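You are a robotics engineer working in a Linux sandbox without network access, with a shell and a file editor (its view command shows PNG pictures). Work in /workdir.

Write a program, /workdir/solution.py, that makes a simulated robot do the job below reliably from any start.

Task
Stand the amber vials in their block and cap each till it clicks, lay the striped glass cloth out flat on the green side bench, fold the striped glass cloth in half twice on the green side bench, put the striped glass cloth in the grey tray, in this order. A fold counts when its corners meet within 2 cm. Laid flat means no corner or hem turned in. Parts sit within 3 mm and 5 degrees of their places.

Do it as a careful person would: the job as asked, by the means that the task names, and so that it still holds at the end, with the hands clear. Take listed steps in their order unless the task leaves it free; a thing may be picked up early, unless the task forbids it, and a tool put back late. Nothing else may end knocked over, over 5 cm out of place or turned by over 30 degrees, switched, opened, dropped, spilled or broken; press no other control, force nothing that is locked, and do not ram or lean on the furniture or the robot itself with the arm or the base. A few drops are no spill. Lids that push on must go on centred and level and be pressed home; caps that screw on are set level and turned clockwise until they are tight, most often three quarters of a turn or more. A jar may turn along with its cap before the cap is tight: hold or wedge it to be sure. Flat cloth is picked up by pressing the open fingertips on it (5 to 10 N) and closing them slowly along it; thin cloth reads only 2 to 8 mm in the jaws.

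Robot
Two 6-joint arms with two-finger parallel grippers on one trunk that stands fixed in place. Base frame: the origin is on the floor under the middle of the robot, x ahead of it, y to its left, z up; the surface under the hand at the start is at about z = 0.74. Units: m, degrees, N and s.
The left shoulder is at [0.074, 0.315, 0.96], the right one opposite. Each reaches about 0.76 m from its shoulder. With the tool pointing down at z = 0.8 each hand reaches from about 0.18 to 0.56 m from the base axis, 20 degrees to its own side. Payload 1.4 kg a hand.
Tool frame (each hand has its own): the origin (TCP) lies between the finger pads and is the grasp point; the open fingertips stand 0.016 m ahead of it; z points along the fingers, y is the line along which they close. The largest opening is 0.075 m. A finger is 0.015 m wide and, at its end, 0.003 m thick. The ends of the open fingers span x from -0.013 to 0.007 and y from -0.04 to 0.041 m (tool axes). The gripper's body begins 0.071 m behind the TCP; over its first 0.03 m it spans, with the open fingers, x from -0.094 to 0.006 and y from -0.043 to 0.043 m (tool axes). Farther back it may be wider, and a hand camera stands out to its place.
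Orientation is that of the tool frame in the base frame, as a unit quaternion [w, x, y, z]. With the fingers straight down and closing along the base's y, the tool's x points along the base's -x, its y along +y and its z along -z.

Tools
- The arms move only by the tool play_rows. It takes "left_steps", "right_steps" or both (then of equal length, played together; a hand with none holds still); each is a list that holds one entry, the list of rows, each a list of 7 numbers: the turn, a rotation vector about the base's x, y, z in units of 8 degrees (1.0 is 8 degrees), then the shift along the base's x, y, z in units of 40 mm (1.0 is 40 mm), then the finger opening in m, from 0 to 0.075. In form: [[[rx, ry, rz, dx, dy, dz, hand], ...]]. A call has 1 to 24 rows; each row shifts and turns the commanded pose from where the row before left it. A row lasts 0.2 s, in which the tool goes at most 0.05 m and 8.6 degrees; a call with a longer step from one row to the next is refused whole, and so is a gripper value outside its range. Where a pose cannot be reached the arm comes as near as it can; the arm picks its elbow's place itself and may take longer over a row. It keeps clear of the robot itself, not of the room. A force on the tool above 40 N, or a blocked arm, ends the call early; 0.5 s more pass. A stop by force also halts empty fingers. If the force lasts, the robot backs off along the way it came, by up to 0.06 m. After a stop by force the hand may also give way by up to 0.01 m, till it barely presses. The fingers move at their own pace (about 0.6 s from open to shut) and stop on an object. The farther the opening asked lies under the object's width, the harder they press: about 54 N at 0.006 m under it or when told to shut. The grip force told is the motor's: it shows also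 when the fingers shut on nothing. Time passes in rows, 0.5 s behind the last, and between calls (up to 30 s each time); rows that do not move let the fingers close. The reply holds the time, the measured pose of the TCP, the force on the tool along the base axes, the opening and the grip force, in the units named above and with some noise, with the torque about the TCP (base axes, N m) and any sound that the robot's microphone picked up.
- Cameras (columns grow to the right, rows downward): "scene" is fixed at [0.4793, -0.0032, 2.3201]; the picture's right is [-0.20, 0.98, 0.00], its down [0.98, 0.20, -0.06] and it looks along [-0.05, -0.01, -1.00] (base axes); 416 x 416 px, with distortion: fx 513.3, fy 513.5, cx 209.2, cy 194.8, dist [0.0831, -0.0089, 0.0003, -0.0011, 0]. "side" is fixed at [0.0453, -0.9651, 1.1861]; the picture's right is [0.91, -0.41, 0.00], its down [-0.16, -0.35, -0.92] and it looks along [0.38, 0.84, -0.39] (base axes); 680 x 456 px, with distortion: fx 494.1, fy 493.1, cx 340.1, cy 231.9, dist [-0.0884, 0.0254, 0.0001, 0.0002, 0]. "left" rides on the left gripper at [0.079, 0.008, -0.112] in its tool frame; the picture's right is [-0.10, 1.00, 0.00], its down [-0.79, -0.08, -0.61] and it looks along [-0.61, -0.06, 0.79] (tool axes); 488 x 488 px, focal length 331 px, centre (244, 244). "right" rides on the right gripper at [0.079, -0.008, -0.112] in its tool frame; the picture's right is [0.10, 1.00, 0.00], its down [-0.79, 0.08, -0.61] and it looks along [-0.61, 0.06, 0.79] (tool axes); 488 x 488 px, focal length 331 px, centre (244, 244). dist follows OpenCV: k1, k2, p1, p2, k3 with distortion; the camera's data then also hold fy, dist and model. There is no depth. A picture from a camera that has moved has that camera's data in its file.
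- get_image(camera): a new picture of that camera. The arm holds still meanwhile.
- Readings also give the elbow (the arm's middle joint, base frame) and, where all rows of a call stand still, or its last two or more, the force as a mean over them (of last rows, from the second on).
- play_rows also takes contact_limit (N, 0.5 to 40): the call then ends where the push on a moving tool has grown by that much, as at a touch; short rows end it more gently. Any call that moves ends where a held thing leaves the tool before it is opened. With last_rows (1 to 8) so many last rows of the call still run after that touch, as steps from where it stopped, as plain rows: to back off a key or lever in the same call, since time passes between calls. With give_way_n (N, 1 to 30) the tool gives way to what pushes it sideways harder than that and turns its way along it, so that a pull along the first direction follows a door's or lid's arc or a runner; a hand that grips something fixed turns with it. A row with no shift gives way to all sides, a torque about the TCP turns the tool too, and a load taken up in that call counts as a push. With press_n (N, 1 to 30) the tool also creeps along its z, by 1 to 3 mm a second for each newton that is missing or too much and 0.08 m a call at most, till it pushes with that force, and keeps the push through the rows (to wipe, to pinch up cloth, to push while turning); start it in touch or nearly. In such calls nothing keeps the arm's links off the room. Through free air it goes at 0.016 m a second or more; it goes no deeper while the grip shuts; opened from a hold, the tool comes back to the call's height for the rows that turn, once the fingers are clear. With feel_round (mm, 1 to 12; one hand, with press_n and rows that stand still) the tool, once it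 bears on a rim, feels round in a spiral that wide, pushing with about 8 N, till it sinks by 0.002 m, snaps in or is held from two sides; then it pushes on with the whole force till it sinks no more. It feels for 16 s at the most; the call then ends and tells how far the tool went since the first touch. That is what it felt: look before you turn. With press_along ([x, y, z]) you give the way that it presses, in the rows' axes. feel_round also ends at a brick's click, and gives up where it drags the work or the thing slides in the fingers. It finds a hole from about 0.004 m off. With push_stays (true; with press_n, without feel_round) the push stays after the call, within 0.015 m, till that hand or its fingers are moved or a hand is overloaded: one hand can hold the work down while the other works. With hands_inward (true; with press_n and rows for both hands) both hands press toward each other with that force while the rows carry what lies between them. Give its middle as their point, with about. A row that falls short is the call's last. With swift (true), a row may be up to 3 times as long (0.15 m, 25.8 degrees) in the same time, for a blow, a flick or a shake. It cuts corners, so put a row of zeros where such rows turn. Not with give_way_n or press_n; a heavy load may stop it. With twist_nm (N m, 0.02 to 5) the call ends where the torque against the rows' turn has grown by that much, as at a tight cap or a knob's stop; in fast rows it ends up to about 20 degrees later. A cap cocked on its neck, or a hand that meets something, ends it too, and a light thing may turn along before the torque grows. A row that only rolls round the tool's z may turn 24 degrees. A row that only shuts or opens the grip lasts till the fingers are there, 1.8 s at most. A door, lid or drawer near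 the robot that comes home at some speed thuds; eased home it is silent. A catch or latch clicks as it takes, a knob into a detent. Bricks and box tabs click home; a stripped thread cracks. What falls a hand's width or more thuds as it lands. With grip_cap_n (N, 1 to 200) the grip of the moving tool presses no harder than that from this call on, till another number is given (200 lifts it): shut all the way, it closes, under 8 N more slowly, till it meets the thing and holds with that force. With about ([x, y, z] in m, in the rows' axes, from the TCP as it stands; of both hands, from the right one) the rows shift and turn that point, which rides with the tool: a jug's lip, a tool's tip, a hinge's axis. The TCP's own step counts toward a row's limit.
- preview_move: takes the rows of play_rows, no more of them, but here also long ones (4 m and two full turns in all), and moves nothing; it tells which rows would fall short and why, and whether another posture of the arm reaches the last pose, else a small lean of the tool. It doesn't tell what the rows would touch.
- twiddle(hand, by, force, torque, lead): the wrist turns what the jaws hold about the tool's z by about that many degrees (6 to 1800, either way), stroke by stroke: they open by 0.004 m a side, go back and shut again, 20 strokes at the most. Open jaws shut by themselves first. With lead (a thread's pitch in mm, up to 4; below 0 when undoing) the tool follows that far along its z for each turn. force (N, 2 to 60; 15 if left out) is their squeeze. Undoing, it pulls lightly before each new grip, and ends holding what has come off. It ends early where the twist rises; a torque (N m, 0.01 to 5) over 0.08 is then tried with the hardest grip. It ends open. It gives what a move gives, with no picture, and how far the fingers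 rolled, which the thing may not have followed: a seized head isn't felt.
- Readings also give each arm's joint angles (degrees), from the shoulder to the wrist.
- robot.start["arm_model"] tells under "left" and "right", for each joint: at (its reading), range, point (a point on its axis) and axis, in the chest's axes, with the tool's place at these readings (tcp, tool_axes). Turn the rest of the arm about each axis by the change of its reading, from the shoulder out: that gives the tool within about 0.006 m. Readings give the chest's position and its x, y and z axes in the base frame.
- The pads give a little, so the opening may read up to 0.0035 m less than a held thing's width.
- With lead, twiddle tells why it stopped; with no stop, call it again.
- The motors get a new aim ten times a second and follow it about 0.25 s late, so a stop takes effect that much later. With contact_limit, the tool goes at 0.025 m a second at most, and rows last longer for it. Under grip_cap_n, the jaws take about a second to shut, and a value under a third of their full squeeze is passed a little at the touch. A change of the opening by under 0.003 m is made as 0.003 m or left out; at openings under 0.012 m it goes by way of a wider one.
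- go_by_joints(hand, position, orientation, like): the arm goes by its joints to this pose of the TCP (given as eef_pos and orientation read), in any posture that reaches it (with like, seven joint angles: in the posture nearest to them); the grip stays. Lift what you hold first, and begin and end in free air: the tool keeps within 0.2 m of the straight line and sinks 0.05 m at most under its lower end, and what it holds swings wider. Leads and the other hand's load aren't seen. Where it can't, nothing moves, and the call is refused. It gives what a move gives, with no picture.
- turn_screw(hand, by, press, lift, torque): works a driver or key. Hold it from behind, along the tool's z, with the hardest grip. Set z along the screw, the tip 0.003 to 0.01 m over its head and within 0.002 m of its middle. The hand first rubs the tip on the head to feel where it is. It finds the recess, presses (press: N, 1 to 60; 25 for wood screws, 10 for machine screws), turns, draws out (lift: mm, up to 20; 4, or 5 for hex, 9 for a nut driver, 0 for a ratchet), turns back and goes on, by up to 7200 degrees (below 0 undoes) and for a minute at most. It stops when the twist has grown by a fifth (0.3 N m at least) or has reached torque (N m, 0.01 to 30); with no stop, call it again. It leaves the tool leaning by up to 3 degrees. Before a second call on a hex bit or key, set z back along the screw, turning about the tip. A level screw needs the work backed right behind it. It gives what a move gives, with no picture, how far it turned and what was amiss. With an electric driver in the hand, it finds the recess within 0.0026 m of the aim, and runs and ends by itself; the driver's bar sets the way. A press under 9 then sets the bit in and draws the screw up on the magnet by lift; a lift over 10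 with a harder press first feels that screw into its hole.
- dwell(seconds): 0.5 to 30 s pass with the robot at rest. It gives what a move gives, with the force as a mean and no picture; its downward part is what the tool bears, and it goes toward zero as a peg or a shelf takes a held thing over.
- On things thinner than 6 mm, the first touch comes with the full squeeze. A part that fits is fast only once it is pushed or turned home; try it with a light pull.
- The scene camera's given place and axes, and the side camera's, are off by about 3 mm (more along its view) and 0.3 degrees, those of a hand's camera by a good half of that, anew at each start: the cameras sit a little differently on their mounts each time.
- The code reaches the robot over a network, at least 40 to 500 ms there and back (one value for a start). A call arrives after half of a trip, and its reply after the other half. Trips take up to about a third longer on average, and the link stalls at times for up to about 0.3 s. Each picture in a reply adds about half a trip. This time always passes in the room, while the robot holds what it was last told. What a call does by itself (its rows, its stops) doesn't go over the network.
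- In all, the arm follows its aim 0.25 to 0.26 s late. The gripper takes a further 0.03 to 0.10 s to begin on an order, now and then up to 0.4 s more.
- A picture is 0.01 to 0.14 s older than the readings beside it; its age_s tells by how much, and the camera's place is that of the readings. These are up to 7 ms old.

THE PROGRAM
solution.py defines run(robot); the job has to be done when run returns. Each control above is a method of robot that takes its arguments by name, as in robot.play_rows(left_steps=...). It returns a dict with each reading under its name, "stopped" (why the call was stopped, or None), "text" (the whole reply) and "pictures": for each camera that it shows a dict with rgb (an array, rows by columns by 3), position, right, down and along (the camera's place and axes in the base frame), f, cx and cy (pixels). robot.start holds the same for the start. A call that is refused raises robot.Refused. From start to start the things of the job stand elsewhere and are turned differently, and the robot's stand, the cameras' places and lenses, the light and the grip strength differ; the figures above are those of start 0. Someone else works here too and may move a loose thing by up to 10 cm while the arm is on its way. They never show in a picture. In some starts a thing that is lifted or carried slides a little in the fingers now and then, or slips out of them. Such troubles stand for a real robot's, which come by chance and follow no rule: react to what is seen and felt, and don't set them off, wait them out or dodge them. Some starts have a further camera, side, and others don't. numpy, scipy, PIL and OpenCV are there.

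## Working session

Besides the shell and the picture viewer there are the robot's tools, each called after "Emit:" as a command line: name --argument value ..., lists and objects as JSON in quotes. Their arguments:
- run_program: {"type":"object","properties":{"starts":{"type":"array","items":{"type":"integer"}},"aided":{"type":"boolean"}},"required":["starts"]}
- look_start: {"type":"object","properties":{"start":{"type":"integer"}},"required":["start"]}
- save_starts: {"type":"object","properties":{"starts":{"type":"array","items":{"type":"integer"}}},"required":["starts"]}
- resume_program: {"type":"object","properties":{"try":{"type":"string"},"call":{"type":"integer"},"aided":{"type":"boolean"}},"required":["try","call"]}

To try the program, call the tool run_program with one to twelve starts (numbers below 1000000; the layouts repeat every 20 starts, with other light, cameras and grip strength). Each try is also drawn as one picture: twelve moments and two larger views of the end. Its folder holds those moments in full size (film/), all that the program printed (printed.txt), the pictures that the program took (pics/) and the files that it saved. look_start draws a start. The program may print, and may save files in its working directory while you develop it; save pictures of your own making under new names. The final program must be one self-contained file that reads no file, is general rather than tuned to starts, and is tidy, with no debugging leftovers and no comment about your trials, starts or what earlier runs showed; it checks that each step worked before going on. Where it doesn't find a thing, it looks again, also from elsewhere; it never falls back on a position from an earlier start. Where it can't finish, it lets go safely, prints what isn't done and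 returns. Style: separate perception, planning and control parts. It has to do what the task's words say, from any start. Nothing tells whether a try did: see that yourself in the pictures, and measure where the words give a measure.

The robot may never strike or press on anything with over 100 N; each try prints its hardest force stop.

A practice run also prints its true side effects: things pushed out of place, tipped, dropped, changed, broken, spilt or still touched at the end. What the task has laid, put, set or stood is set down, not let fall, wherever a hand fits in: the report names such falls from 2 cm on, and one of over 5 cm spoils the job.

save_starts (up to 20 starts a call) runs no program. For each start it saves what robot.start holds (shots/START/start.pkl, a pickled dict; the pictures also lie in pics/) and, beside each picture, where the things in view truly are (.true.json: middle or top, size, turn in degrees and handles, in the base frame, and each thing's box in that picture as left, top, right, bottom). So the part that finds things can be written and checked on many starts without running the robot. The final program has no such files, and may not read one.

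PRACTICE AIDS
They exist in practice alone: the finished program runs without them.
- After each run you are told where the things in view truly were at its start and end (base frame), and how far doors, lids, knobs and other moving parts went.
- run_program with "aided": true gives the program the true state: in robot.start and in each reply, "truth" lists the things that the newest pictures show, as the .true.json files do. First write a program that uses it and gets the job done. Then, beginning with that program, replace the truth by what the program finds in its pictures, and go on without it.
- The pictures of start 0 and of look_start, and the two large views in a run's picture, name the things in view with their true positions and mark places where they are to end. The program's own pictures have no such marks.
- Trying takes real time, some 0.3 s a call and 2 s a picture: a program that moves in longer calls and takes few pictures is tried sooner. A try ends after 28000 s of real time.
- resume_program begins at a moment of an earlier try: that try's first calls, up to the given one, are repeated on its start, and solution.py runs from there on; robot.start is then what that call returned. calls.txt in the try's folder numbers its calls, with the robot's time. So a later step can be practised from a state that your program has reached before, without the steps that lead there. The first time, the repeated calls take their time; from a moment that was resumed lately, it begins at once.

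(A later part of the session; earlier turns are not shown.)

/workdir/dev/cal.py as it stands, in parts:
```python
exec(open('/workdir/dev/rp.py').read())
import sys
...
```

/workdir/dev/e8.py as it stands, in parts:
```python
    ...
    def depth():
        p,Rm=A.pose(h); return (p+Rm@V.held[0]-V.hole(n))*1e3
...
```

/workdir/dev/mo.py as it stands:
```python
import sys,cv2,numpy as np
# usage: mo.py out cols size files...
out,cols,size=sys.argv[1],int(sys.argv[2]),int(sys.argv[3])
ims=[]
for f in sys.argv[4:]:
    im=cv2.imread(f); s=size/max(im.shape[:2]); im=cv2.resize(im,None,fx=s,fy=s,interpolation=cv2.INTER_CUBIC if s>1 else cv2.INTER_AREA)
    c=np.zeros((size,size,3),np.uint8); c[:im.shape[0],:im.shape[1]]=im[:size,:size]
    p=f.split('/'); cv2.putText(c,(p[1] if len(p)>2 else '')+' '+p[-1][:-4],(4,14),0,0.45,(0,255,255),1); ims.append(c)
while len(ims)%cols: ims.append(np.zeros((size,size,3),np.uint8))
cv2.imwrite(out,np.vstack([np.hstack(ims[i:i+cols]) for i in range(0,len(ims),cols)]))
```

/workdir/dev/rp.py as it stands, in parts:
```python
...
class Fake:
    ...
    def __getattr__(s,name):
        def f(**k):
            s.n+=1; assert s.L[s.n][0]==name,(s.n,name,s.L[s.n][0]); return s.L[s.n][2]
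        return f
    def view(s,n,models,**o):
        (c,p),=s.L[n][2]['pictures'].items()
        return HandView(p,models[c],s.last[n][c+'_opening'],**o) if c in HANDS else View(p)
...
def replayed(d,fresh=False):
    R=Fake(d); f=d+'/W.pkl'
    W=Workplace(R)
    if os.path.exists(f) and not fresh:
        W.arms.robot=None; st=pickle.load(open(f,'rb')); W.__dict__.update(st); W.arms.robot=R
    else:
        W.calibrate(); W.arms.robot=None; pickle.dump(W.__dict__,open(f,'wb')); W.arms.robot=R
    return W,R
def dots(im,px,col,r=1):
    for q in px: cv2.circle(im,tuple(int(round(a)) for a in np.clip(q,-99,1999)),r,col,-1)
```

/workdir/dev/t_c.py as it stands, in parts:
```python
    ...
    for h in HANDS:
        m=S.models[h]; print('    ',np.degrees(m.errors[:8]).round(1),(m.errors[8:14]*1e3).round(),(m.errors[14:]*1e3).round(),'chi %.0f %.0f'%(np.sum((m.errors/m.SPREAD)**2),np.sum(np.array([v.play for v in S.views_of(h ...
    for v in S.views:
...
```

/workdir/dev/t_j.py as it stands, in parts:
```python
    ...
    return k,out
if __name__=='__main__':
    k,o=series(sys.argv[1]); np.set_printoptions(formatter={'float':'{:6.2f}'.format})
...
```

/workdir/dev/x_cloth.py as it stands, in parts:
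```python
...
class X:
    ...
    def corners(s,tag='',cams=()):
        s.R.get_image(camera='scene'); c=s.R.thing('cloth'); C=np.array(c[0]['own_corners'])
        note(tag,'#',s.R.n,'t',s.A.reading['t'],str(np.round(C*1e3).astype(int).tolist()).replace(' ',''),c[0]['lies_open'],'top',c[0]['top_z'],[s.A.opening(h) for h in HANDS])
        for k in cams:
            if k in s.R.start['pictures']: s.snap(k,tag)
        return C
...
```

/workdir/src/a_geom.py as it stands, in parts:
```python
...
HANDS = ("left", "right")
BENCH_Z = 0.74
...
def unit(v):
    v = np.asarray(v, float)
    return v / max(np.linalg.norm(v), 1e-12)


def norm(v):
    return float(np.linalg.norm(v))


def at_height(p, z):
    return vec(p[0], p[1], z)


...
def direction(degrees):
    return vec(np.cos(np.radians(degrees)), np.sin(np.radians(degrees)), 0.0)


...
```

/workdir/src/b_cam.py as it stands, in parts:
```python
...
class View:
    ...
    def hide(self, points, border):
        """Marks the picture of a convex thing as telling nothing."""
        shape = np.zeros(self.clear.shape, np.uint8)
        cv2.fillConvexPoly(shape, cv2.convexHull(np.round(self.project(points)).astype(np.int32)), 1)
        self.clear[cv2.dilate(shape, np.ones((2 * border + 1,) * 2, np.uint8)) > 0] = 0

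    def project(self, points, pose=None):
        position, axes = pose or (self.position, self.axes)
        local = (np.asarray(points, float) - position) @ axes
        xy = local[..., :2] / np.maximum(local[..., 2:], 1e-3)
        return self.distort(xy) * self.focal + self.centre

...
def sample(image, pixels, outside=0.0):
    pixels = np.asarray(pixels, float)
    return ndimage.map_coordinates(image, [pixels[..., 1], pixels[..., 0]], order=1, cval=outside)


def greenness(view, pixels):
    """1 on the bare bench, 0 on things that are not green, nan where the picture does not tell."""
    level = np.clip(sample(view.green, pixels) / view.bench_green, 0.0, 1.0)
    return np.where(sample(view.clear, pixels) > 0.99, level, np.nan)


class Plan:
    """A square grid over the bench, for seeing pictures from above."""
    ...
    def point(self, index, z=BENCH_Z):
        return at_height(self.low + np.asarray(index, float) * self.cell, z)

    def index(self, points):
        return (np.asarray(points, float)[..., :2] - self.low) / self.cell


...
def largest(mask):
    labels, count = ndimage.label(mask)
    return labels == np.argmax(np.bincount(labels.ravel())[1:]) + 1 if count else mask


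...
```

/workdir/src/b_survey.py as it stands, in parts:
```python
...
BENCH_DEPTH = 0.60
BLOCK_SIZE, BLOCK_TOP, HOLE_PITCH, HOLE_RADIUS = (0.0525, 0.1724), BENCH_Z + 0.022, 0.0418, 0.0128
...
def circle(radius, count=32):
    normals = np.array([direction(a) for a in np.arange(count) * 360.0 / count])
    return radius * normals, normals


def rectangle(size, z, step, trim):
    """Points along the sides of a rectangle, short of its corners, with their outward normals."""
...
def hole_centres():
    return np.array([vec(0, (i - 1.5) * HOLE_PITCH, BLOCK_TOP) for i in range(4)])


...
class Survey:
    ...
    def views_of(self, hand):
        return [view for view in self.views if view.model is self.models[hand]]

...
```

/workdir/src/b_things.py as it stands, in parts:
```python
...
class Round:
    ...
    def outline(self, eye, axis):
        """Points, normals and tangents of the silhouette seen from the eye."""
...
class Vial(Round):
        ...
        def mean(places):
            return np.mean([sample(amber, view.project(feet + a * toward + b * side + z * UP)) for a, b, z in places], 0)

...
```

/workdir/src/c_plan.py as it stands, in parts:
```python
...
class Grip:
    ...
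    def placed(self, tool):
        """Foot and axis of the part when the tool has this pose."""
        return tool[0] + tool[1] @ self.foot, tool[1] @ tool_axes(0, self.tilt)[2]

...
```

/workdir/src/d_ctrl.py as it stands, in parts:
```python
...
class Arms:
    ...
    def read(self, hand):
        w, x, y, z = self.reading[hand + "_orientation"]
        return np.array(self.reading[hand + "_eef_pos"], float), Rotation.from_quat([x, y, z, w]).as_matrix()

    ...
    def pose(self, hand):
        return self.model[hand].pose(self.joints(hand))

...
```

```bash
cd /workdir; cat runs/017_start44/note.txt | cut -c1-200; python3 dev/mo.py /tmp/a.png 6 330 runs/017_start44/s*.png
```

```text
start # 5 t 207.9 [[305,-323,743],[306,-318,746],[307,138,767],[298,144,741]] 0.51 top 0.767 [0.0745, 0.0749]
  pressed ('right', array([0.2273, 0.456 , 0.9649]), array([-0.1, -0.1,  5.4]))
  shut ('right', array([0.0295, 0.6504, 0.7603]), 0.0035)
  lifted ('right', 0.0035)
up0 # 16 t 236.2 [[282,-230,741],[293,-231,747],[295,94,758],[287,99,741]] 0.4 top 0.843 [0.0745, 0.0035]
down0 # 24 t 245.6 [[283,-262,743],[290,-254,746],[296,95,758],[288,99,741]] 0.42 top 0.782 [0.0745, 0.0749]
  pressed ('right', array([ 0.6043, -0.2069,  1.2964]), array([-0.7, -1.1, 13.5]))
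  shut ('right', array([0.9845, 0.9105, 1.0529]), 0.002)
  lifted ('right', 0.002)
up1 # 35 t 258.4 [[282,-263,743],[289,-255,747],[269,60,750],[277,87,741]] 0.39 top 0.822 [0.0745, 0.002]
down1 # 43 t 268.0 [[282,-263,744],[289,-255,747],[268,65,752],[275,92,741]] 0.41 top 0.775 [0.0745, 0.0394]
  pressed ('right', array([-0.4444, -0.5822,  1.8654]), array([-0.3,  0. ,  5.6]))
  shut ('right', array([-0.568 , -0.3471,  1.775 ]), 0.0043)
  lifted ('right', 0.0043)
up2 # 53 t 279.5 [[281,-270,745],[282,-233,747],[262,32,752],[266,57,741]] 0.37 top 0.831 [0.0745, 0.0043]
down2 # 61 t 303.9 [[286,-288,745],[284,-252,747],[258,24,752],[261,47,741]] 0.38 top 0.782 [0.0745, 0.0601]
  pressed ('right', array([-1.1574, -0.3322,  0.2715]), array([-0.3, -1.7, 11.9]))
  shut ('right', array([-0.3925,  0.0287,  0.3118]), 0.0047)
  lifted ('right', 0.0047)
up3 # 71 t 316.3 [[288,-221,777],[295,-222,810],[258,25,752],[261,47,741]] 0.33 top 0.841 [0.0745, 0.0047]
down3 # 79 t 330.5 [[278,-266,749],[285,-244,743],[258,24,752],[261,47,741]] 0.37 top 0.777 [0.0745, 0.0749]
  pressed ('right', array([-1.032 , -0.6109,  2.5508]), array([-0.1, -0.1,  5.8]))
  shut ('right', array([-1.5972,  2.3336,  3.1615]), 0.0023)
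  lifted ('right', 0.0023)
up4 # 89 t 342.3 [[278,-269,749],[283,-247,743],[249,10,751],[255,36,741]] 0.36 top 0.831 [0.0745, 0.0023]
down4 # 97 t 356.5 [[278,-269,749],[283,-247,743],[254,21,754],[261,52,741]] 0.37 top 0.779 [0.0745, 0.0394]
  pressed ('right', array([4.0741, 1.3361, 2.8853]), array([0.3, 0.4, 8.4]))
  shut ('right', array([4.0305, 4.3002, 2.391 ]), 0.002)
  lifted ('right', 0.0016)
up5 # 107 t 367.7 [[273,-284,749],[275,-262,743],[249,16,753],[256,47,741]] 0.37 top 0.822 [0.0745, 0.0016]
down5 # 115 t 377.1 [[274,-297,749],[275,-276,743],[248,8,753],[254,39,741]] 0.38 top 0.778 [0.0745, 0.0246]
real time 554.9619135856628
```

View /tmp/a.png

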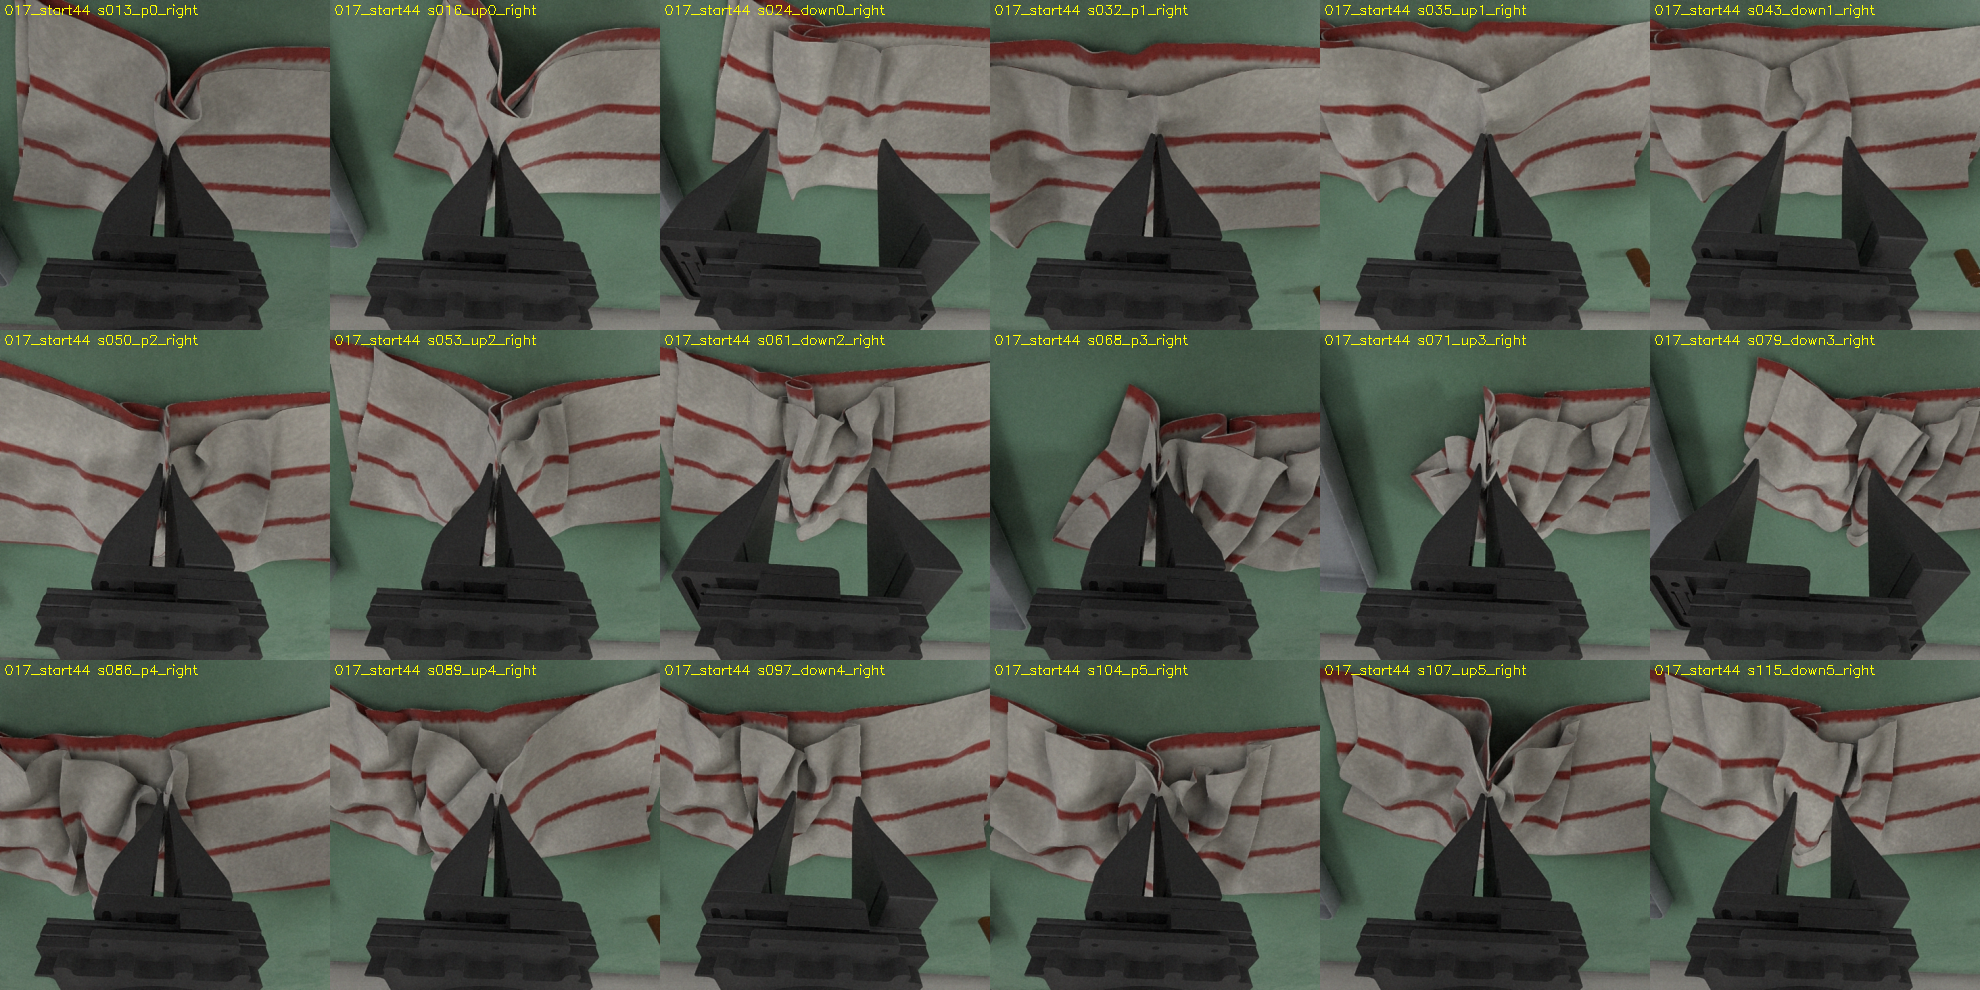

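```bash
cd /workdir
sed -n 110,373p src/e_job.py; cat src/b_ucloth.py
```

```text
        (start, axes), cloud = arms.goal[hand], hand_cloud(self.model, OPEN)
        cloud = cloud if grip is None else np.vstack([cloud, grip.foot])
        height = CRUISE - min((cloud @ R[2]).min(), (cloud @ axes[2]).min())
        jaws = arms.jaws[hand] if jaws is None else jaws
        stations = [(at_height(start, height), axes)] if start[2] < height - 0.002 else []
        stations += [(at_height(p, max(p[2], height)), R, jaws)] + ([(p, R, jaws)] if p[2] < height else [])
        if arms.through([{hand: station} for station in stations], speed=0.18):
            raise Trouble("the hand was stopped on its way")
        if grip is not None and arms.opening(hand) < 0.01:
            raise Trouble("the %s was lost" % grip.kind.name)

    def look_at(self, target, distance=0.33, turn=0.0, grip=None):
        pose = gaze(self.model, target, distance, turn, 10)
        if pose is not None:
            self.travel(*pose, OPEN if grip is None else None, grip)
        return self.arms.picture(self.hand)

    def hunt(self):
        """Looks round the block until all parts that are still wanted are known."""
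        wanted = {kind: len(HOLES) - len(numbers) for kind, numbers in self.filled.items()}
        if all(len(self.parts.of(kind)) >= count for kind, count in wanted.items()):
            return
        scene, centre = self.arms.picture("scene"), at_height(self.block.pose, BENCH_Z)
        hints = [foot for kind in wanted for foot in self.parts.search(scene, kind)]
        places = [centre + (x, y, 0) for x, y in ((0.2, 0.15), (0.2, -0.15), (0, -0.3), (-0.1, -0.1), (-0.1, 0.12), (0.05, 0.28))]
        for number, target in enumerate(hints + places):
            if all(len(self.parts.of(kind)) >= count for kind, count in wanted.items()):
                return
            if number >= len(hints) or all(norm(target - part.foot) > 0.025 for part in self.parts.items):
                self.parts.notice(self.look_at(target))

    def track_block(self, view):
        """Follows the block in a hand camera's picture. Tells whether it is still about where it was."""
        before, clear = (self.block.pose, self.block.rise), view.clear.copy()
        for number in self.filled[VIAL]:
            view.hide(VIAL.hull(self.seat(VIAL, number) + 0.004 * UP), 5)
        share, view.clear = self.block.follow(view, (8, 5, 3, 2), rise=0.001), clear
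        note("  block", (self.block.pose - before[0]) * 1e3, "rise %.1f" % (self.block.rise * 1e3), "%.2f" % share)
        if share <= 0.55:
            self.block.pose, self.block.rise = before
        return share > 0.55

    def find_block(self, grip=None):
        """Looks for the block afresh."""
        before = self.block.pose
        for turn in (0, 45, -45):
            view = self.look_at(at_height(self.block.pose, BLOCK_TOP), 0.36, turn, grip)
            score, pose = find_box(view, BLOCK_SIZE, BLOCK_TOP, np.degrees(before[2]) + np.arange(-80, 91, 5))
            self.block.pose = pose if score > 0.5 else before
            if self.track_block(view):
                return
        self.block.pose = before
        raise Trouble("the block was not found")

    def take(self, part, grip, heading):
        arms, hand, kind = self.arms, self.hand, part.kind
        note("take", kind.name, part.foot, "tilt %d heading %d" % (grip.tilt, heading))
        planned = part.foot
        self.travel(*grip.pose(part.foot + (CRUISE - BENCH_Z - grip.kind.height / 2) * UP, heading), OPEN)
        view = arms.picture(hand, border=4)
        if part not in self.parts.notice(view):
            self.parts.items = [other for other in self.parts.items if other is not part]
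            dbg(view, [(kind, part.foot, UP)], 'gone')
            raise Trouble("the %s is not where it was" % kind.name)
        if norm(part.foot - planned) > 0.008:
            raise Trouble("the %s has moved" % kind.name)
        p, R = grip.pose(part.foot, heading)
        arms.move(hand, p + (0.04 if kind is VIAL else 0.025) * UP, R, grip.wide, speed=0.1)
        arms.settle(hand, within=0.002)
        stopped = arms.move(hand, p + 0.004 * UP, speed=0.05)
        view = arms.picture(hand, border=2)
        foot, _, share = kind.fit(view, at_height(part.foot, BENCH_Z), spread=(0.004, 0.004, 0.0007, 0.001), reaches=(10, 6, 3, 2))
        note("  low", (part.foot - planned) * 1e3, (foot - part.foot) * 1e3, "%.2f" % share, truth_near(foot))
        if stopped or share < 0.4 or arms.pose(hand)[0][2] > p[2] + 0.011:
            dbg(view, [(kind, foot, UP)], 'low')
            raise Trouble("the fingers did not get round the %s" % kind.name)
        arms.move(hand, *grip.pose(foot, heading), speed=0.03)
        arms.settle(hand, within=0.0012)
        p, R = arms.pose(hand)
        arms.hold({hand: 2 * kind.radius - 0.008}, rows=2)
        arms.hold({hand: 0.0})
        self.parts.items.remove(part)
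        if abs(arms.opening(hand) + 0.001 - 2 * kind.radius) > 0.003:
            raise Trouble("the fingers did not close on the %s" % kind.name)
        grip.foot, self.held = R.T @ (foot - p) * (1, 0, 1), grip

    def let_go(self, grip):
        self.arms.relax(self.hand)
        self.arms.hold({self.hand: grip.loose}, rows=2)
        self.held = None
        self.arms.shift(self.hand, (0.03 if grip.kind is VIAL else 0.02) * UP, speed=0.05)

    def set_aside(self, grip):
        """Stands the held part on a free spot of the bench."""
        spot = free_spot(self.model, grip, self.room())
        if spot is None:
            raise Trouble("there is no room for the " + grip.kind.name)
        foot, heading = spot
        note("aside", foot, heading)
        self.travel(*grip.pose(foot + 0.02 * UP, heading), grip=grip)
        grip.see(self.arms.picture(self.hand, border=2))
        self.arms.move(self.hand, *grip.pose(foot + 0.006 * UP, heading), speed=0.04)
        self.arms.move(self.hand, *grip.pose(foot - 0.004 * UP, heading), speed=0.02)
        self.let_go(grip)
        self.parts.items.append(Part(grip.kind, foot, 0.3))

    def fetch(self, kind, number):
        """Picks up the nearest loose part for this hole. One that takes a steep hand is first brought nearer."""
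        self.hunt()
        if not self.parts.of(kind):
            raise Trouble("no %s was found" % kind.name)
        part = min(self.parts.of(kind), key=lambda part: self.model.distance(part.foot))
        room, seat = self.room(part), self.seat(kind, number)
        cost, grip, heading = plan_pick(self.model, kind, part.foot, room, seat, self.across())
        easy = plan_pick(self.model, kind, seat, self.room(number), None, None)[1]
        if grip is None or easy is not None and grip.tilt > max(20, easy.tilt + 10):
            cost, grip, heading = plan_pick(self.model, kind, part.foot, room, None, None)
            if grip is None:
                raise Trouble("a %s is out of reach" % kind.name)
            self.take(part, grip, heading)
            self.set_aside(grip)
            return None
        self.take(part, grip, heading)
        return grip

    def line_up(self, grip, number):
        """Brings the held part close over its seat. Gives the seat as it is seen from there, and the heading."""
        arms, hand, kind = self.arms, self.hand, grip.kind
        seat, heights = self.seat(kind, number), [0.06, 0.024] if kind is VIAL else [0.042, 0.026]
        for attempt in range(7):
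            cost, heading = grip.best_heading(self.model, seat, grip.loose, self.room(number), self.across())
            if cost > 9:
                break
            pose = grip.pose(seat + heights[0] * UP, heading)
            if len(heights) > 1:
                self.travel(*pose, grip=grip)
            elif arms.move(hand, *pose, speed=0.06) or arms.settle(hand):
                raise Trouble("the hand was stopped over the block")
            view = arms.picture(hand, border=2)
            if not grip.see(view):
                dbg(view, [(kind, *grip.placed(view.tool))], 'unseen')
                break
            found = self.track_block(view)
            dbg(view, [(kind, *grip.placed(view.tool))], 'up', self.block)
            if not found:
                self.find_block(grip)
                seat, heights = self.seat(kind, number), [0.06, heights[-1]]
                continue
            seat = self.seat(kind, number)
            if kind is CAP:
                foot, _, share = VIAL.fit(view, self.seat(VIAL, number), spread=(0.001, 0.001, 0.0005, 0.001), above=0.025)
                note("  mouth", (foot - self.seat(VIAL, number)) * 1e3, "%.2f" % share)
                seat = at_height(foot, seat[2])
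            foot, axis = grip.placed(view.tool)
            note("  miss", (foot - seat) * 1e3)
            if len(heights) == 1 and norm((foot - seat)[:2]) < 0.0012 + 0.0003 * attempt and axis[2] > np.cos(0.03):
                return seat, heading
            heights = heights[-1:]
        raise Trouble("the %s could not be lined up" % kind.name)

    def height(self, grip, seat):
        return grip.placed(self.arms.pose(self.hand))[0][2] - seat[2]

    def lower(self, grip, number, entered):
        """Lowers the held part till it is less than this high over its seat, feeling for the way in."""
        arms, hand = self.arms, self.hand
        for offset in (0.0, -0.0015, 0.0015):
            seat, heading = self.line_up(grip, number)
            seat = seat + offset * direction(heading)
            arms.move(hand, *grip.pose(seat + (entered - 0.004) * UP, heading), speed=0.02)
            note("  down %.1f" % (self.height(grip, seat) * 1e3))
            if self.height(grip, seat) < entered:
                arms.move(hand, *grip.pose(seat - 0.003 * UP, heading), speed=0.02)
            if self.height(grip, seat) > 0.005 and arms.opening(hand) > 0.01:
                arms.feel_down(hand, 6)
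            note("  IN %.1f" % (self.height(grip, seat) * 1e3))
            if arms.opening(hand) < 0.01:
                raise Trouble("the %s was lost" % grip.kind.name)
            if self.height(grip, seat) < 0.005:
                return
            arms.relax(hand)
            arms.shift(hand, 0.015 * UP, speed=0.04)
        raise Trouble("the %s did not go in" % grip.kind.name)

    def press_till_click(self, most):
        """Presses down harder and harder. Tells whether the cap clicked."""
        arms, hand = self.arms, self.hand
        z, force, clicked = arms.pose(hand)[0][2], 0.0, False
        while not clicked and force < most and arms.pose(hand)[0][2] > z - 0.008:
            stopped, force = arms.push({hand: -4.0 * UP}, rows=3), force + 4.0
            clicked = "snap" in arms.heard or "click" in arms.heard
            if stopped:
                return clicked
        note("  pressed", force, clicked, (arms.pose(hand)[0][2] - z) * 1e3, arms.force(hand))
        return clicked

    def thumb(self, number, heading, tilt):
        """Presses a cap home with the shut fingertips."""
        arms, hand, R = self.arms, self.hand, tool_axes(heading, tilt)
        p = self.seat(CAP, number) + CAP.height * UP - R @ vec(0.005 * np.sign(tilt), 0, 0.016)
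        arms.hold({hand: 0.006}, rows=3)
        arms.move(hand, p + 0.008 * UP, R, speed=0.04)
        arms.settle(hand)
        arms.move(hand, p - 0.001 * UP, R, speed=0.02)
        clicked = self.press_till_click(32)
        arms.relax(hand)
        arms.shift(hand, 0.02 * UP, speed=0.05)
        return clicked

    def place(self, kind, number):
        grip = self.fetch(kind, number)
        if grip is None:
            return
        self.lower(grip, number, 0.0125 if kind is VIAL else 0.0065)
        clicked = kind is VIAL or self.press_till_click(24)
        self.let_go(grip)
        self.filled[kind].add(number)
        if not clicked and not self.thumb(number, bearing(-self.arms.goal[self.hand][1][:, 0]), grip.tilt):
            self.unclicked.add(number)

    def recover(self):
        """After a step that did not work: stands what is held on the bench, and lifts the hand."""
        arms, hand = self.arms, self.hand
        if self.held is not None and arms.opening(hand) > 0.01:
            self.set_aside(self.held)
        self.held = None
        arms.hold({hand: max(arms.jaws[hand], 0.04)}, rows=2)
        p, R = arms.pose(hand)
        arms.move(hand, at_height(p, max(p[2], CRUISE + 0.02)), R, speed=0.08)

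    def inspect(self, kind):
        """Checks in pictures that the holes have this part; those that have not count as empty again."""
        missing = set(self.filled[kind])
        for turn in (0, 35, -35):
            self.find_block()
            centre = at_height(self.block.pose, BLOCK_TOP)
            view = self.look_at(centre, 0.24, self.across() - self.model.radial(centre) + turn)
            self.track_block(view)
            for number in sorted(missing):
                seat = self.seat(kind, number)
                foot, _, share = kind.fit(view, seat, spread=(0.001, 0.001, 0.002, 0.001), above=0.018 if kind is VIAL else -1.0)
                note("inspect", kind.name, number, (foot - seat) * 1e3, "%.2f" % share)
                if share > 0.5 and norm(foot - seat) < 0.0035:
                    missing.remove(number)
            if not missing:
                break
        self.filled[kind] -= missing

    def waiting(self, kind):
        return sorted((set(HOLES) if kind is VIAL else self.filled[VIAL]) - self.filled[kind])

    def run(self):
        for kind in (VIAL, CAP):
            for _ in range(18):
                if not self.waiting(kind):
                    break
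                try:
                    self.place(kind, self.waiting(kind)[0])
                    if not self.waiting(kind):
                        self.inspect(kind)
                except Trouble as trouble:
                    note("TROUBLE", trouble, self.arms.opening(self.hand))
                    dbg(self.arms.picture(self.hand), [], 'trouble')
                    self.recover()


# =====================================================================================================
# Perception: the cloth
# =====================================================================================================

def heap_posts(views, survey):
    """The crumpled cloth as posts: the largest patch where no picture shows the bare bench or a landmark."""
    near, y = survey.bench.pose[0], survey.block.pose[1]
    plan = Plan((near + 0.01, y - 0.7), (near + BENCH_DEPTH - 0.01, y + 0.1), 0.008)
    levels = np.array([greenness(view, plan.pixels(view, BENCH_Z + 0.004)) for view in views])
    mask = np.any(levels < 0.4, axis=0) & ~np.any(levels > 0.6, axis=0)
    mask &= ~survey.block.covers(plan.xy, BLOCK_SIZE, 0.015) & ~survey.tray.covers(plan.xy, TRAY_SIZE, 0.02)
    depth = ndimage.distance_transform_edt(largest(ndimage.binary_opening(mask, iterations=2))) * plan.cell
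    return [(*plan.xy[i, j], 0.004, BENCH_Z + min(1.2 * depth[i, j], 0.07)) for i, j in np.argwhere(depth > 0)
            if depth[i, j] < 0.02 or i % 2 == j % 2 == 0]
```

```bash
cd /workdir; cat > dev/t_col.py <<'EOF'
exec(open('/workdir/dev/rp.py').read())
for d in sorted(glob.glob('runs/014_*')):
    W,R=replayed(d); S=W.survey
    c=[t for t in R.start['truth'] if 'cloth' in t['name']][0]; m=np.array(c['centre'])
    out=[]
    for name,pts in (('tray',S.tray.placed([(x,y,.744) for x in np.linspace(-.12,.12,20) for y in np.linspace(-.09,.09,20)])),('cloth',np.array([m+(x,y,0) for x in np.linspace(-.025,.025,20) for y in np.linspace(-.025,.025,20)]))):
        for grp in (S.views_of('left'),S.views_of('right'),W.fixed_views[:1]):
            a=[]
            for v in grp:
                px=v.project(pts); ok=sample(v.clear,px)>.99
                a+=list(np.column_stack([sample(v.red+v.amber,px),sample(v.green,px),sample(v.light,px)-v.bench_light])[ok])
            if len(a)>50 : out.append('%s %s'%(name[0],str(np.round(np.percentile(a,[10,50,90],axis=0).T*100).astype(int).tolist()).replace(' ','')))
    print(d[-3:],*out)
EOF
python3 dev/t_col.py
```

```text
100 t [[-5,-5,-4],[-2,-2,-1],[13,18,24]] t [[-6,-5,-5],[-1,-1,0],[8,15,17]] c [[5,7,59],[-23,0,1],[-26,31,44]] c [[5,5,7],[-1,0,0],[18,51,59]] c [[4,8,21],[-7,0,1],[-6,23,44]]
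102 t [[-5,-4,-3],[-2,-1,-1],[10,15,22]] t [[-5,-4,-4],[-2,-2,-1],[20,26,30]] c [[5,6,17],[-5,1,1],[-4,29,46]] c [[6,7,41],[-17,0,0],[-18,25,49]] c [[6,7,37],[-14,0,1],[-11,26,36]]
103 t [[-6,-5,-4],[0,1,2],[12,16,20]] t [[-5,-5,-4],[-1,0,0],[26,31,34]] c [[5,7,48],[-12,3,3],[-74,24,34]] c [[5,6,16],[-2,2,3],[-25,30,50]] c [[6,8,29],[-8,1,2],[-27,17,38]]Traceback (most recent call last):
  File "/workdir/dev/t_col.py", line 3, in <module>
    W,R=replayed(d); S=W.survey
        ~~~~~~~~^^^
  File "<string>", line 32, in replayed
  File "/workdir/src/e_job.py", line 67, in calibrate
    if not any(self.take_survey() for _ in range(3)) and self.survey is None:
           ~~~^^^^^^^^^^^^^^^^^^^^^^^^^^^^^^^^^^^^^^
  File "/workdir/src/e_job.py", line 67, in <genexpr>
    if not any(self.take_survey() for _ in range(3)) and self.survey is None:
               ~~~~~~~~~~~~~~~~^^
  File "/workdir/src/e_job.py", line 52, in take_survey
    close += self.look({"left": gaze(self.models["left"], block, distance, turn, tilt),
             ~~~~~~~~~^^^^^^^^^^^^^^^^^^^^^^^^^^^^^^^^^^^^^^^^^^^^^^^^^^^^^^^^^^^^^^^^^
                        "right": gaze(self.models["right"], tray, distance + 0.13, -turn, tilt, 140)})
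                        ^^^^^^^^^^^^^^^^^^^^^^^^^^^^^^^^^^^^^^^^^^^^^^^^^^^^^^^^^^^^^^^^^^^^^^^^^^^^^^
  File "/workdir/src/e_job.py", line 21, in look
    self.arms.through([poses], speed=0.22)
    ~~~~~~~~~~~~~~~~~^^^^^^^^^^^^^^^^^^^^^
  File "/workdir/src/d_ctrl.py", line 122, in through
    return self.follow(plan_rows(self.model, self.goal, self.jaws, stations, speed), **options)
           ~~~~~~~~~~~^^^^^^^^^^^^^^^^^^^^^^^^^^^^^^^^^^^^^^^^^^^^^^^^^^^^^^^^^^^^^^^^^^^^^^^^^
  File "/workdir/src/d_ctrl.py", line 118, in follow
    return self.send(commanded, **options)
           ~~~~~~~~~^^^^^^^^^^^^^^^^^^^^^^
  File "/workdir/src/d_ctrl.py", line 94, in send
    self.relax(*rows)
    ~~~~~~~~~~^^^^^^^
  File "/workdir/src/d_ctrl.py", line 103, in relax
    self.reading = self.robot.go_by_joints(hand=hand, position=at[hand + "_eef_pos"],
                   ~~~~~~~~~~~~~~~~~~~~~~~^^^^^^^^^^^^^^^^^^^^^^^^^^^^^^^^^^^^^^^^^^^
                                           orientation=at[hand + "_orientation"], like=at[hand + "_joint angles"])
                                           ^^^^^^^^^^^^^^^^^^^^^^^^^^^^^^^^^^^^^^^^^^^^^^^^^^^^^^^^^^^^^^^^^^^^^^^
  File "<string>", line 18, in f
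AssertionError: (19, 'go_by_joints', 'get_image')
```

```bash
cd /workdir; python3 - <<'EOF'
import re
s=open('dev/rp.py').read()
s=s.replace("            s.n+=1; assert","            if name=='go_by_joints' and s.L[s.n+1][0]!=name: return s.L[s.n][2]\n            s.n+=1; assert")
open('dev/rp.py','w').write(s)
EOF
cat > dev/t_str.py <<'EOF'
exec(open('/workdir/dev/rp.py').read())
for d,ns in (('runs/016_start4',(110,111)),('runs/016_start44',(88,89,118,119)),('runs/016_start64',(86,87,119,120))):
    W,R=replayed(d)
    for n in ns:
        v=R.view(n,W.models); C=np.array([t for t in R.truths[n] if 'cloth' in t['name']][0]['own_corners'])
        if n==ns[0]: print({k:x for k,x in [t for t in R.truths[n] if 'cloth' in t['name']][0].items() if k!='own_corners'})
        a,b=(C[0]+C[3])/2,(C[1]+C[2])/2; u=unit(at_height(b-a,0)); w=unit(at_height(C[3]-C[0],0)); s=np.arange(-.04,.38,.0005)
        for off in (-.1,.1):
            px=v.project(at_height(a,.741)+off*w+s[:,None]*u)
            if (sample(v.clear,px)<.99).any(): continue
            g=greenness(v,px); r=sample(v.red,px); e=s[g<.5][[0,-1]]
            lab,k=ndimage.label(r>.25); st=[(s[lab==i+1].mean()-e[0],(lab==i+1).sum()*.0005) for i in range(k)]
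            print(d[-2:],n,off,'W %.1f'%((e[1]-e[0])*1e3),[(round(x*1e3,1),round(y*1e3,1)) for x,y in np.array(st).tolist()])
        s=np.arange(-.28,.28,.0005)
        for off in (.03,.08,.135,.19,.245,.295):
            px=v.project(at_height(a,.741)+off*u+s[:,None]*w)
            if (sample(v.clear,px)<.99).any(): continue
            g=greenness(v,px); lab,k=ndimage.label(g<.5); print('  L',off,(lab==lab[len(s)//2]).sum()*.5)
EOF
python3 dev/t_str.py
```

```text
{'name': 'striped glass cloth', 'centre': [0.426, -0.107, 0.742], 'corners': [[0.271, 0.125, 0.749], [0.252, -0.316, 0.741], [0.582, -0.348, 0.749], [0.6, 0.12, 0.751]], 'top_z': 0.757, 'lies_open': 0.97}
t4 110 -0.1 W 387.5 [(6.3, 4.0), (61.3, 7.0), (118.8, 8.0), (176.3, 8.0), (233.5, 7.5), (291.0, 7.5)]
t4 111 0.1 W 383.5 [(6.3, 6.0), (62.0, 8.5), (117.3, 9.0), (171.3, 10.0), (228.3, 8.0), (284.3, 8.0)]
{'name': 'striped glass cloth', 'centre': [0.45, -0.101, 0.741], 'corners': [[0.605, 0.142, 0.75], [0.272, 0.123, 0.741], [0.308, -0.349, 0.741], [0.635, -0.307, 0.743]], 'top_z': 0.753, 'lies_open': 0.97}
44 89 0.1 W 374.5 [(6.8, 5.0), (60.0, 7.5), (115.5, 7.5), (171.0, 8.5), (227.3, 8.0), (283.8, 8.0)]
44 118 -0.1 W 401.5 [(6.3, 5.0), (60.8, 8.0), (114.8, 11.0), (173.3, 9.0), (228.8, 7.0), (284.0, 7.5)]
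44 119 0.1 W 419.0 [(7.3, 7.0), (56.8, 10.0), (114.3, 9.0), (171.0, 8.5), (227.0, 8.5), (281.5, 8.5)]
{'name': 'striped glass cloth', 'centre': [0.445, -0.099, 0.741], 'corners': [[0.598, 0.144, 0.753], [0.266, 0.125, 0.741], [0.3, -0.343, 0.741], [0.628, -0.312, 0.741]], 'top_z': 0.754, 'lies_open': 0.98}
64 87 0.1 W 379.0 [(6.3, 5.0), (61.3, 8.0), (116.8, 8.0), (172.8, 9.0), (229.5, 7.5), (285.8, 8.0)]
64 119 -0.1 W 338.5 [(6.0, 5.5), (60.5, 8.5), (116.5, 8.5), (172.8, 8.0), (228.3, 8.0), (285.8, 8.0)]
64 120 0.1 W 380.0 [(6.8, 6.0), (62.0, 8.5), (117.0, 7.5), (172.8, 9.0), (228.5, 8.5), (284.8, 8.0)]
```

```bash
cd /workdir; python3 - <<'EOF'
s=open('src/b_ucloth.py').read()
s=s.replace('''def heap_posts(''','''CLOTH_LENGTH, CLOTH_WIDTH, STRIPE_WIDTH = 0.474, 0.336, 0.009


def heap_posts(''')
s+='''

def shows_cloth(view):
    """Per pixel, 1 on the cloth, which is warm in colour, and 0 on the green bench, the cool tray and dark things."""
    levels = 1 - view.green / view.bench_green, (view.red + view.amber + 0.05) / 0.1, view.light - view.bench_light + 1.7
    return np.clip(np.min(levels, axis=0), 0, 1)


class ClothMap:
    """The cloth seen from above, pieced together from pictures. If strict, any one picture can rule a place out."""

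    def __init__(self, views, survey, z=BENCH_Z + 0.002, strict=False):
        near, block = survey.bench.pose[0], survey.block
        plan = self.plan = Plan((near - 0.004, survey.tray.pose[1] - 0.25), (near + BENCH_DEPTH - 0.01, block.pose[1] + 0.3), 0.002)
        weights, layers = [], []
        for view in views:
            rack = block.placed([(x, y, h) for x, y, _ in rectangle(BLOCK_SIZE, 0, 1.0, 0)[0] for h in (BENCH_Z, BLOCK_TOP)])
            view.hide(rack, 2)
            for centre in block.placed(hole_centres()):
                view.hide(np.vstack([circle(0.014, 8)[0] + centre + (0, 0, h) for h in (0, 0.04)]), 2)
            inside = cv2.distanceTransform(np.pad(view.clear, 1).astype(np.uint8), cv2.DIST_L2, 3)[1:-1, 1:-1]
            pixels, height = plan.pixels(view, z).astype(np.float32), view.position[2] - z
            seen = cv2.remap(np.dstack([inside, shows_cloth(view), view.red]).astype(np.float32), pixels, None, cv2.INTER_LINEAR)
            spread = np.sum((plan.xy - view.position[:2]) ** 2, axis=-1)
            weights.append(np.clip(seen[..., 0] / 15 - 0.07, 0, 1) ** 2 * height ** 6 / (height ** 2 + spread) ** 5)
            layers.append(seen[..., 1:])
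        weights, layers = np.array(weights), np.array(layers)
        self.known = weights.max(axis=0) > 0
        self.cover, self.red = np.sum(weights[..., None] * layers, axis=0).T.swapaxes(1, 2) / np.maximum(weights.sum(axis=0), 1e-12)
        if strict:
            self.cover = np.where(weights > 0, layers[..., 0], 1).min(axis=0) * self.known
        self.mask = ndimage.binary_fill_holes(largest(ndimage.binary_opening(self.cover > 0.5)))
        self.cells = np.pad(plan.xy[self.mask], ((0, 0), (0, 1)), constant_values=BENCH_Z)
        self.area = len(self.cells) * plan.cell ** 2 / (CLOTH_LENGTH * CLOTH_WIDTH)
        rims = cv2.findContours(self.mask.astype(np.uint8), cv2.RETR_EXTERNAL, cv2.CHAIN_APPROX_NONE)[0]
        self.outline = np.array([plan.point(index[::-1]) for rim in rims for index in rim[:, 0]]).reshape(-1, 3)

    def at(self, layer, points):
        return ndimage.map_coordinates(layer.astype(np.float32), self.plan.index(points).T, order=1)

    def found(self):
        return self.area > 0.03 and np.mean(self.red[self.mask] > 0.2) > 0.02

    def unseen_rim(self):
        """The points of the outline beyond which the pictures show nothing."""
        return self.outline[self.at(ndimage.binary_dilation(~self.known, iterations=2), self.outline) > 0.5]

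    def extreme(self, way):
        return self.outline[np.argmax(self.outline @ way)]

    def inward(self, point, radius=0.05):
        """The direction from a point of the outline into the cloth."""
        return unit(self.cells[np.linalg.norm(self.cells - point, axis=1) < radius].mean(axis=0) - point)

    def tips(self):
        """The points of the outline that stick out, the farthest first."""
        reach = np.linalg.norm(self.outline - self.cells.mean(axis=0), axis=1)
        found = np.nonzero(reach == ndimage.maximum_filter1d(reach, 51, mode="wrap"))[0]
        return self.outline[found[np.argsort(-reach[found])]]

    def runs(self, layer, level, start, end):
        """(from, to) in metres for each stretch of the line from start to end where the layer is above the level."""
        steps = np.arange(0, norm(end - start), 0.0005)
        above = np.r_[False, self.at(layer, start + steps[:, None] * unit(end - start)) > level, False]
        return 0.0005 * (np.nonzero(np.diff(above))[0].reshape(-1, 2) - 0.5)

    def span(self, point, way, reach=0.35):
        """The two places where the line through a point of the cloth leaves it."""
        runs = self.runs(np.where(ndimage.binary_erosion(self.mask, iterations=2), 1, self.cover), 0.5,
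                         point - reach * way, point + reach * way) - reach
        run = runs[np.argmax(runs[:, 1] - runs[:, 0])] if len(runs) else np.zeros(2)
        return point + run[:, None] * way


class Quad:
    """The cloth's outline as four corners: near left, near right, far right and far left."""

    def __init__(self, seen):
        self.seen, rim = seen, seen.outline
        turn = (cv2.minAreaRect(rim[:, :2].astype(np.float32))[2] + 45) % 90 - 45
        self.ahead, self.left = direction(turn), direction(turn + 90)
        numbers = [int(np.argmax(rim @ direction(turn + angle))) for angle in (135, 225, 315, 45)]
        self.corners = rim[numbers]
        self.centre = self.corners.mean(axis=0)
        self.sides = np.linalg.norm(np.roll(self.corners, -1, axis=0) - self.corners, axis=1)
        self.angles = np.array([self.angle(number) for number in numbers])
        chords = self.corners[:, :2].astype(np.float32)
        offsets = np.array([-cv2.pointPolygonTest(chords, (float(x), float(y)), True) for x, y, _ in rim])
        self.bulge, self.dent = offsets.max(), -offsets.min()

    def angle(self, number, radius=0.035):
        rim = np.roll(self.seen.outline, -number, axis=0)
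        beyond = rim[np.linalg.norm(rim - rim[0], axis=1) > radius] - rim[0]
        return float(np.degrees(np.arccos(np.clip(unit(beyond[0]) @ unit(beyond[-1]), -1, 1)))) if len(beyond) else 180.0

    def inside(self, number, depth):
        """The point at this depth from both edges of a corner."""
        corner = self.corners[number]
        return corner + depth * sum(unit(self.corners[(number + step) % 4] - corner) for step in (-1, 1))

    def stripes(self, hand, depth=0.03):
        """Across the cloth at the hand's end: the near and the far edge, and the stripes' distances from the near one."""
        near, far = (self.inside(number, depth) for number in ((0, 3) if hand == "left" else (1, 2)))
        near, far = self.seen.span((near + far) / 2, unit(far - near))
        runs = self.seen.runs(self.seen.red, 0.25, near, far)
        return near, far, runs[runs[:, 1] - runs[:, 0] > 0.002].mean(axis=1)

    def hem_side(self):
        """1 if the red hem is the far edge, -1 if it is the near one."""
        near, far = self.seen.span(self.centre, self.ahead)
        found = self.seen.runs(self.seen.red, 0.25, near, far).mean(axis=1)
        return 1 if len(found) and norm(far - near) - found[-1] < found[0] else -1

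    def midline(self, hand, depth):
        """Where the long middle line, which runs along the hem's side of the fourth stripe, is at this depth."""
        near, far, found = self.stripes(hand, depth)
        places = found + self.hem_side() * STRIPE_WIDTH / 2
        half = norm(far - near) / 2
        return near + unit(far - near) * min([*places[np.abs(places - half) < 0.02], half][:2], key=lambda s: s == half)
'''
open('src/b_ucloth.py','w').write(s)
EOF
cat > dev/t_map.py <<'EOF'
exec(open('/workdir/dev/rp.py').read())
def draw(m,q=None,C=None,pts=(),crop=True):
    im=np.dstack([m.cover*200*(m.red<.25)]*2+[m.cover*200]).astype(np.uint8); im[~m.known]=(90,40,0); im[m.known&(m.cover<.1)]=(40,70,40)
    k=2; im=cv2.resize(im,None,fx=k,fy=k,interpolation=cv2.INTER_NEAREST); f=lambda P:(m.plan.index(np.array(P))[:,::-1]+.5)*k
    if q is not None: dots(im,f(q.corners),(0,255,0),4)
    if C is not None: dots(im,f(C),(0,255,255),3)
    if len(pts): dots(im,f(pts),(255,0,255),4)
    if crop and len(m.cells): j=int(f([m.cells.mean(0)])[0,0]); im=im[:520,max(j-320,0):j+320]
    return im
def tile(ims,cols,out='/tmp/a.png',s=1.0):
    h,w=max(i.shape[0] for i in ims),max(i.shape[1] for i in ims); T=np.zeros((h*((len(ims)-1)//cols+1),w*cols,3),np.uint8)
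    for n,i in enumerate(ims): T[n//cols*h:n//cols*h+i.shape[0],n%cols*w:n%cols*w+i.shape[1]]=i
    cv2.imwrite(out,cv2.resize(T,None,fx=s,fy=s,interpolation=cv2.INTER_AREA))
if __name__=='__main__':
  ims=[]
  for d in ('runs/016_start4','runs/016_start44','runs/016_start64'):
    W,R=replayed(d)
    for f in sorted(glob.glob(d+'/o*.png')):
        n=int(f.split('/o')[-1][:3]); t=time.time(); m=ClothMap([R.view(n-2,W.models),R.view(n-1,W.models)],W.survey); q=Quad(m)
        C=np.array([t for t in R.truths[n] if 'cloth' in t['name']][0]['own_corners'])
        print(f[-20:],'%.2f %.2fs'%(m.area,time.time()-t),len(m.unseen_rim()),np.round(q.sides*1e3),np.round(q.angles),'%.0f %.0f'%(q.bulge*1e3,q.dent*1e3),q.hem_side(),[np.round(q.stripes(h)[2]*1e3) for h in HANDS])
        ims.append(draw(m,q,C,[q.midline(h,.025) for h in HANDS]))
  tile(ims,4,s=.7)
EOF
python3 dev/t_map.py
```

```text
tart4/o083_pass1.png 0.91 0.23s 181 [498. 197. 463. 347.] [ 97.  93. 119.  77.] 62 52 1 [array([ 51., 107., 163., 219., 275.]), array([ 43.,  98., 162.])]
tart4/o112_pass2.png 0.98 0.15s 146 [465. 343. 496. 328.] [ 87. 103.  87.  87.] 11 77 -1 [array([ 50.,  99., 156., 211., 266., 322.]), array([ 39., 101., 157.])]
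tart4/o138_fold1.png 0.50 0.18s 119 [491. 166. 482. 145.] [93. 87. 90. 77.] 23 70 -1 [array([  6.,  64., 110.]), array([10.])]
tart4/o160_fold2.png 0.28 0.11s 41 [255. 169. 231. 164.] [113.  94. 103. 103.] 14 34 -1 [array([  5.,  59., 112.]), array([43.])]
art44/o090_pass1.png 0.96 0.17s 185 [537. 337. 455. 342.] [96. 70. 69. 71.] 16 88 1 [array([ 45., 100., 156.]), array([  7.,  64., 126., 168.])]
art44/o120_pass2.png 0.94 0.14s 127 [488. 324. 444. 306.] [74. 99. 93. 96.] 22 56 1 [array([ 47., 103.]), array([ 14.,  70., 125., 180.])]
art44/o146_fold1.png 0.50 0.15s 101 [492. 167. 480. 134.] [90. 90. 87. 87.] 32 61 -1 [array([  6., 104.]), array([ 5., 57.])]
art44/o168_fold2.png 0.25 0.15s 25 [231. 122. 236. 189.] [102. 103. 129.  97.] 57 17 -1 [array([ 66., 120., 141.]), array([ 56., 115.])]
art64/o088_pass1.png 0.97 0.16s 167 [487. 337. 467. 346.] [ 96. 112.  80.  64.] 28 78 1 [array([ 51., 107.]), array([ 40.,  96., 156., 201.])]
art64/o121_pass2.png 0.96 0.14s 168 [485. 332. 473. 339.] [103. 109.  87.  68.] 18 85 1 [array([ 48., 104., 160.]), array([ 31.,  87., 146., 196.])]
art64/o146_fold1.png 0.50 0.15s 109 [490. 177. 452. 148.] [119. 102.  41.  99.] 41 64 -1 [array([  5.,  54., 106., 161.]), array([ 7., 64.])]
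art64/o168_fold2.png 0.24 0.16s 54 [275.  91. 278. 112.] [147. 114.  84. 103.] 36 19 1 [array([ 32.,  55., 122.]), array([55., 85.])]
```

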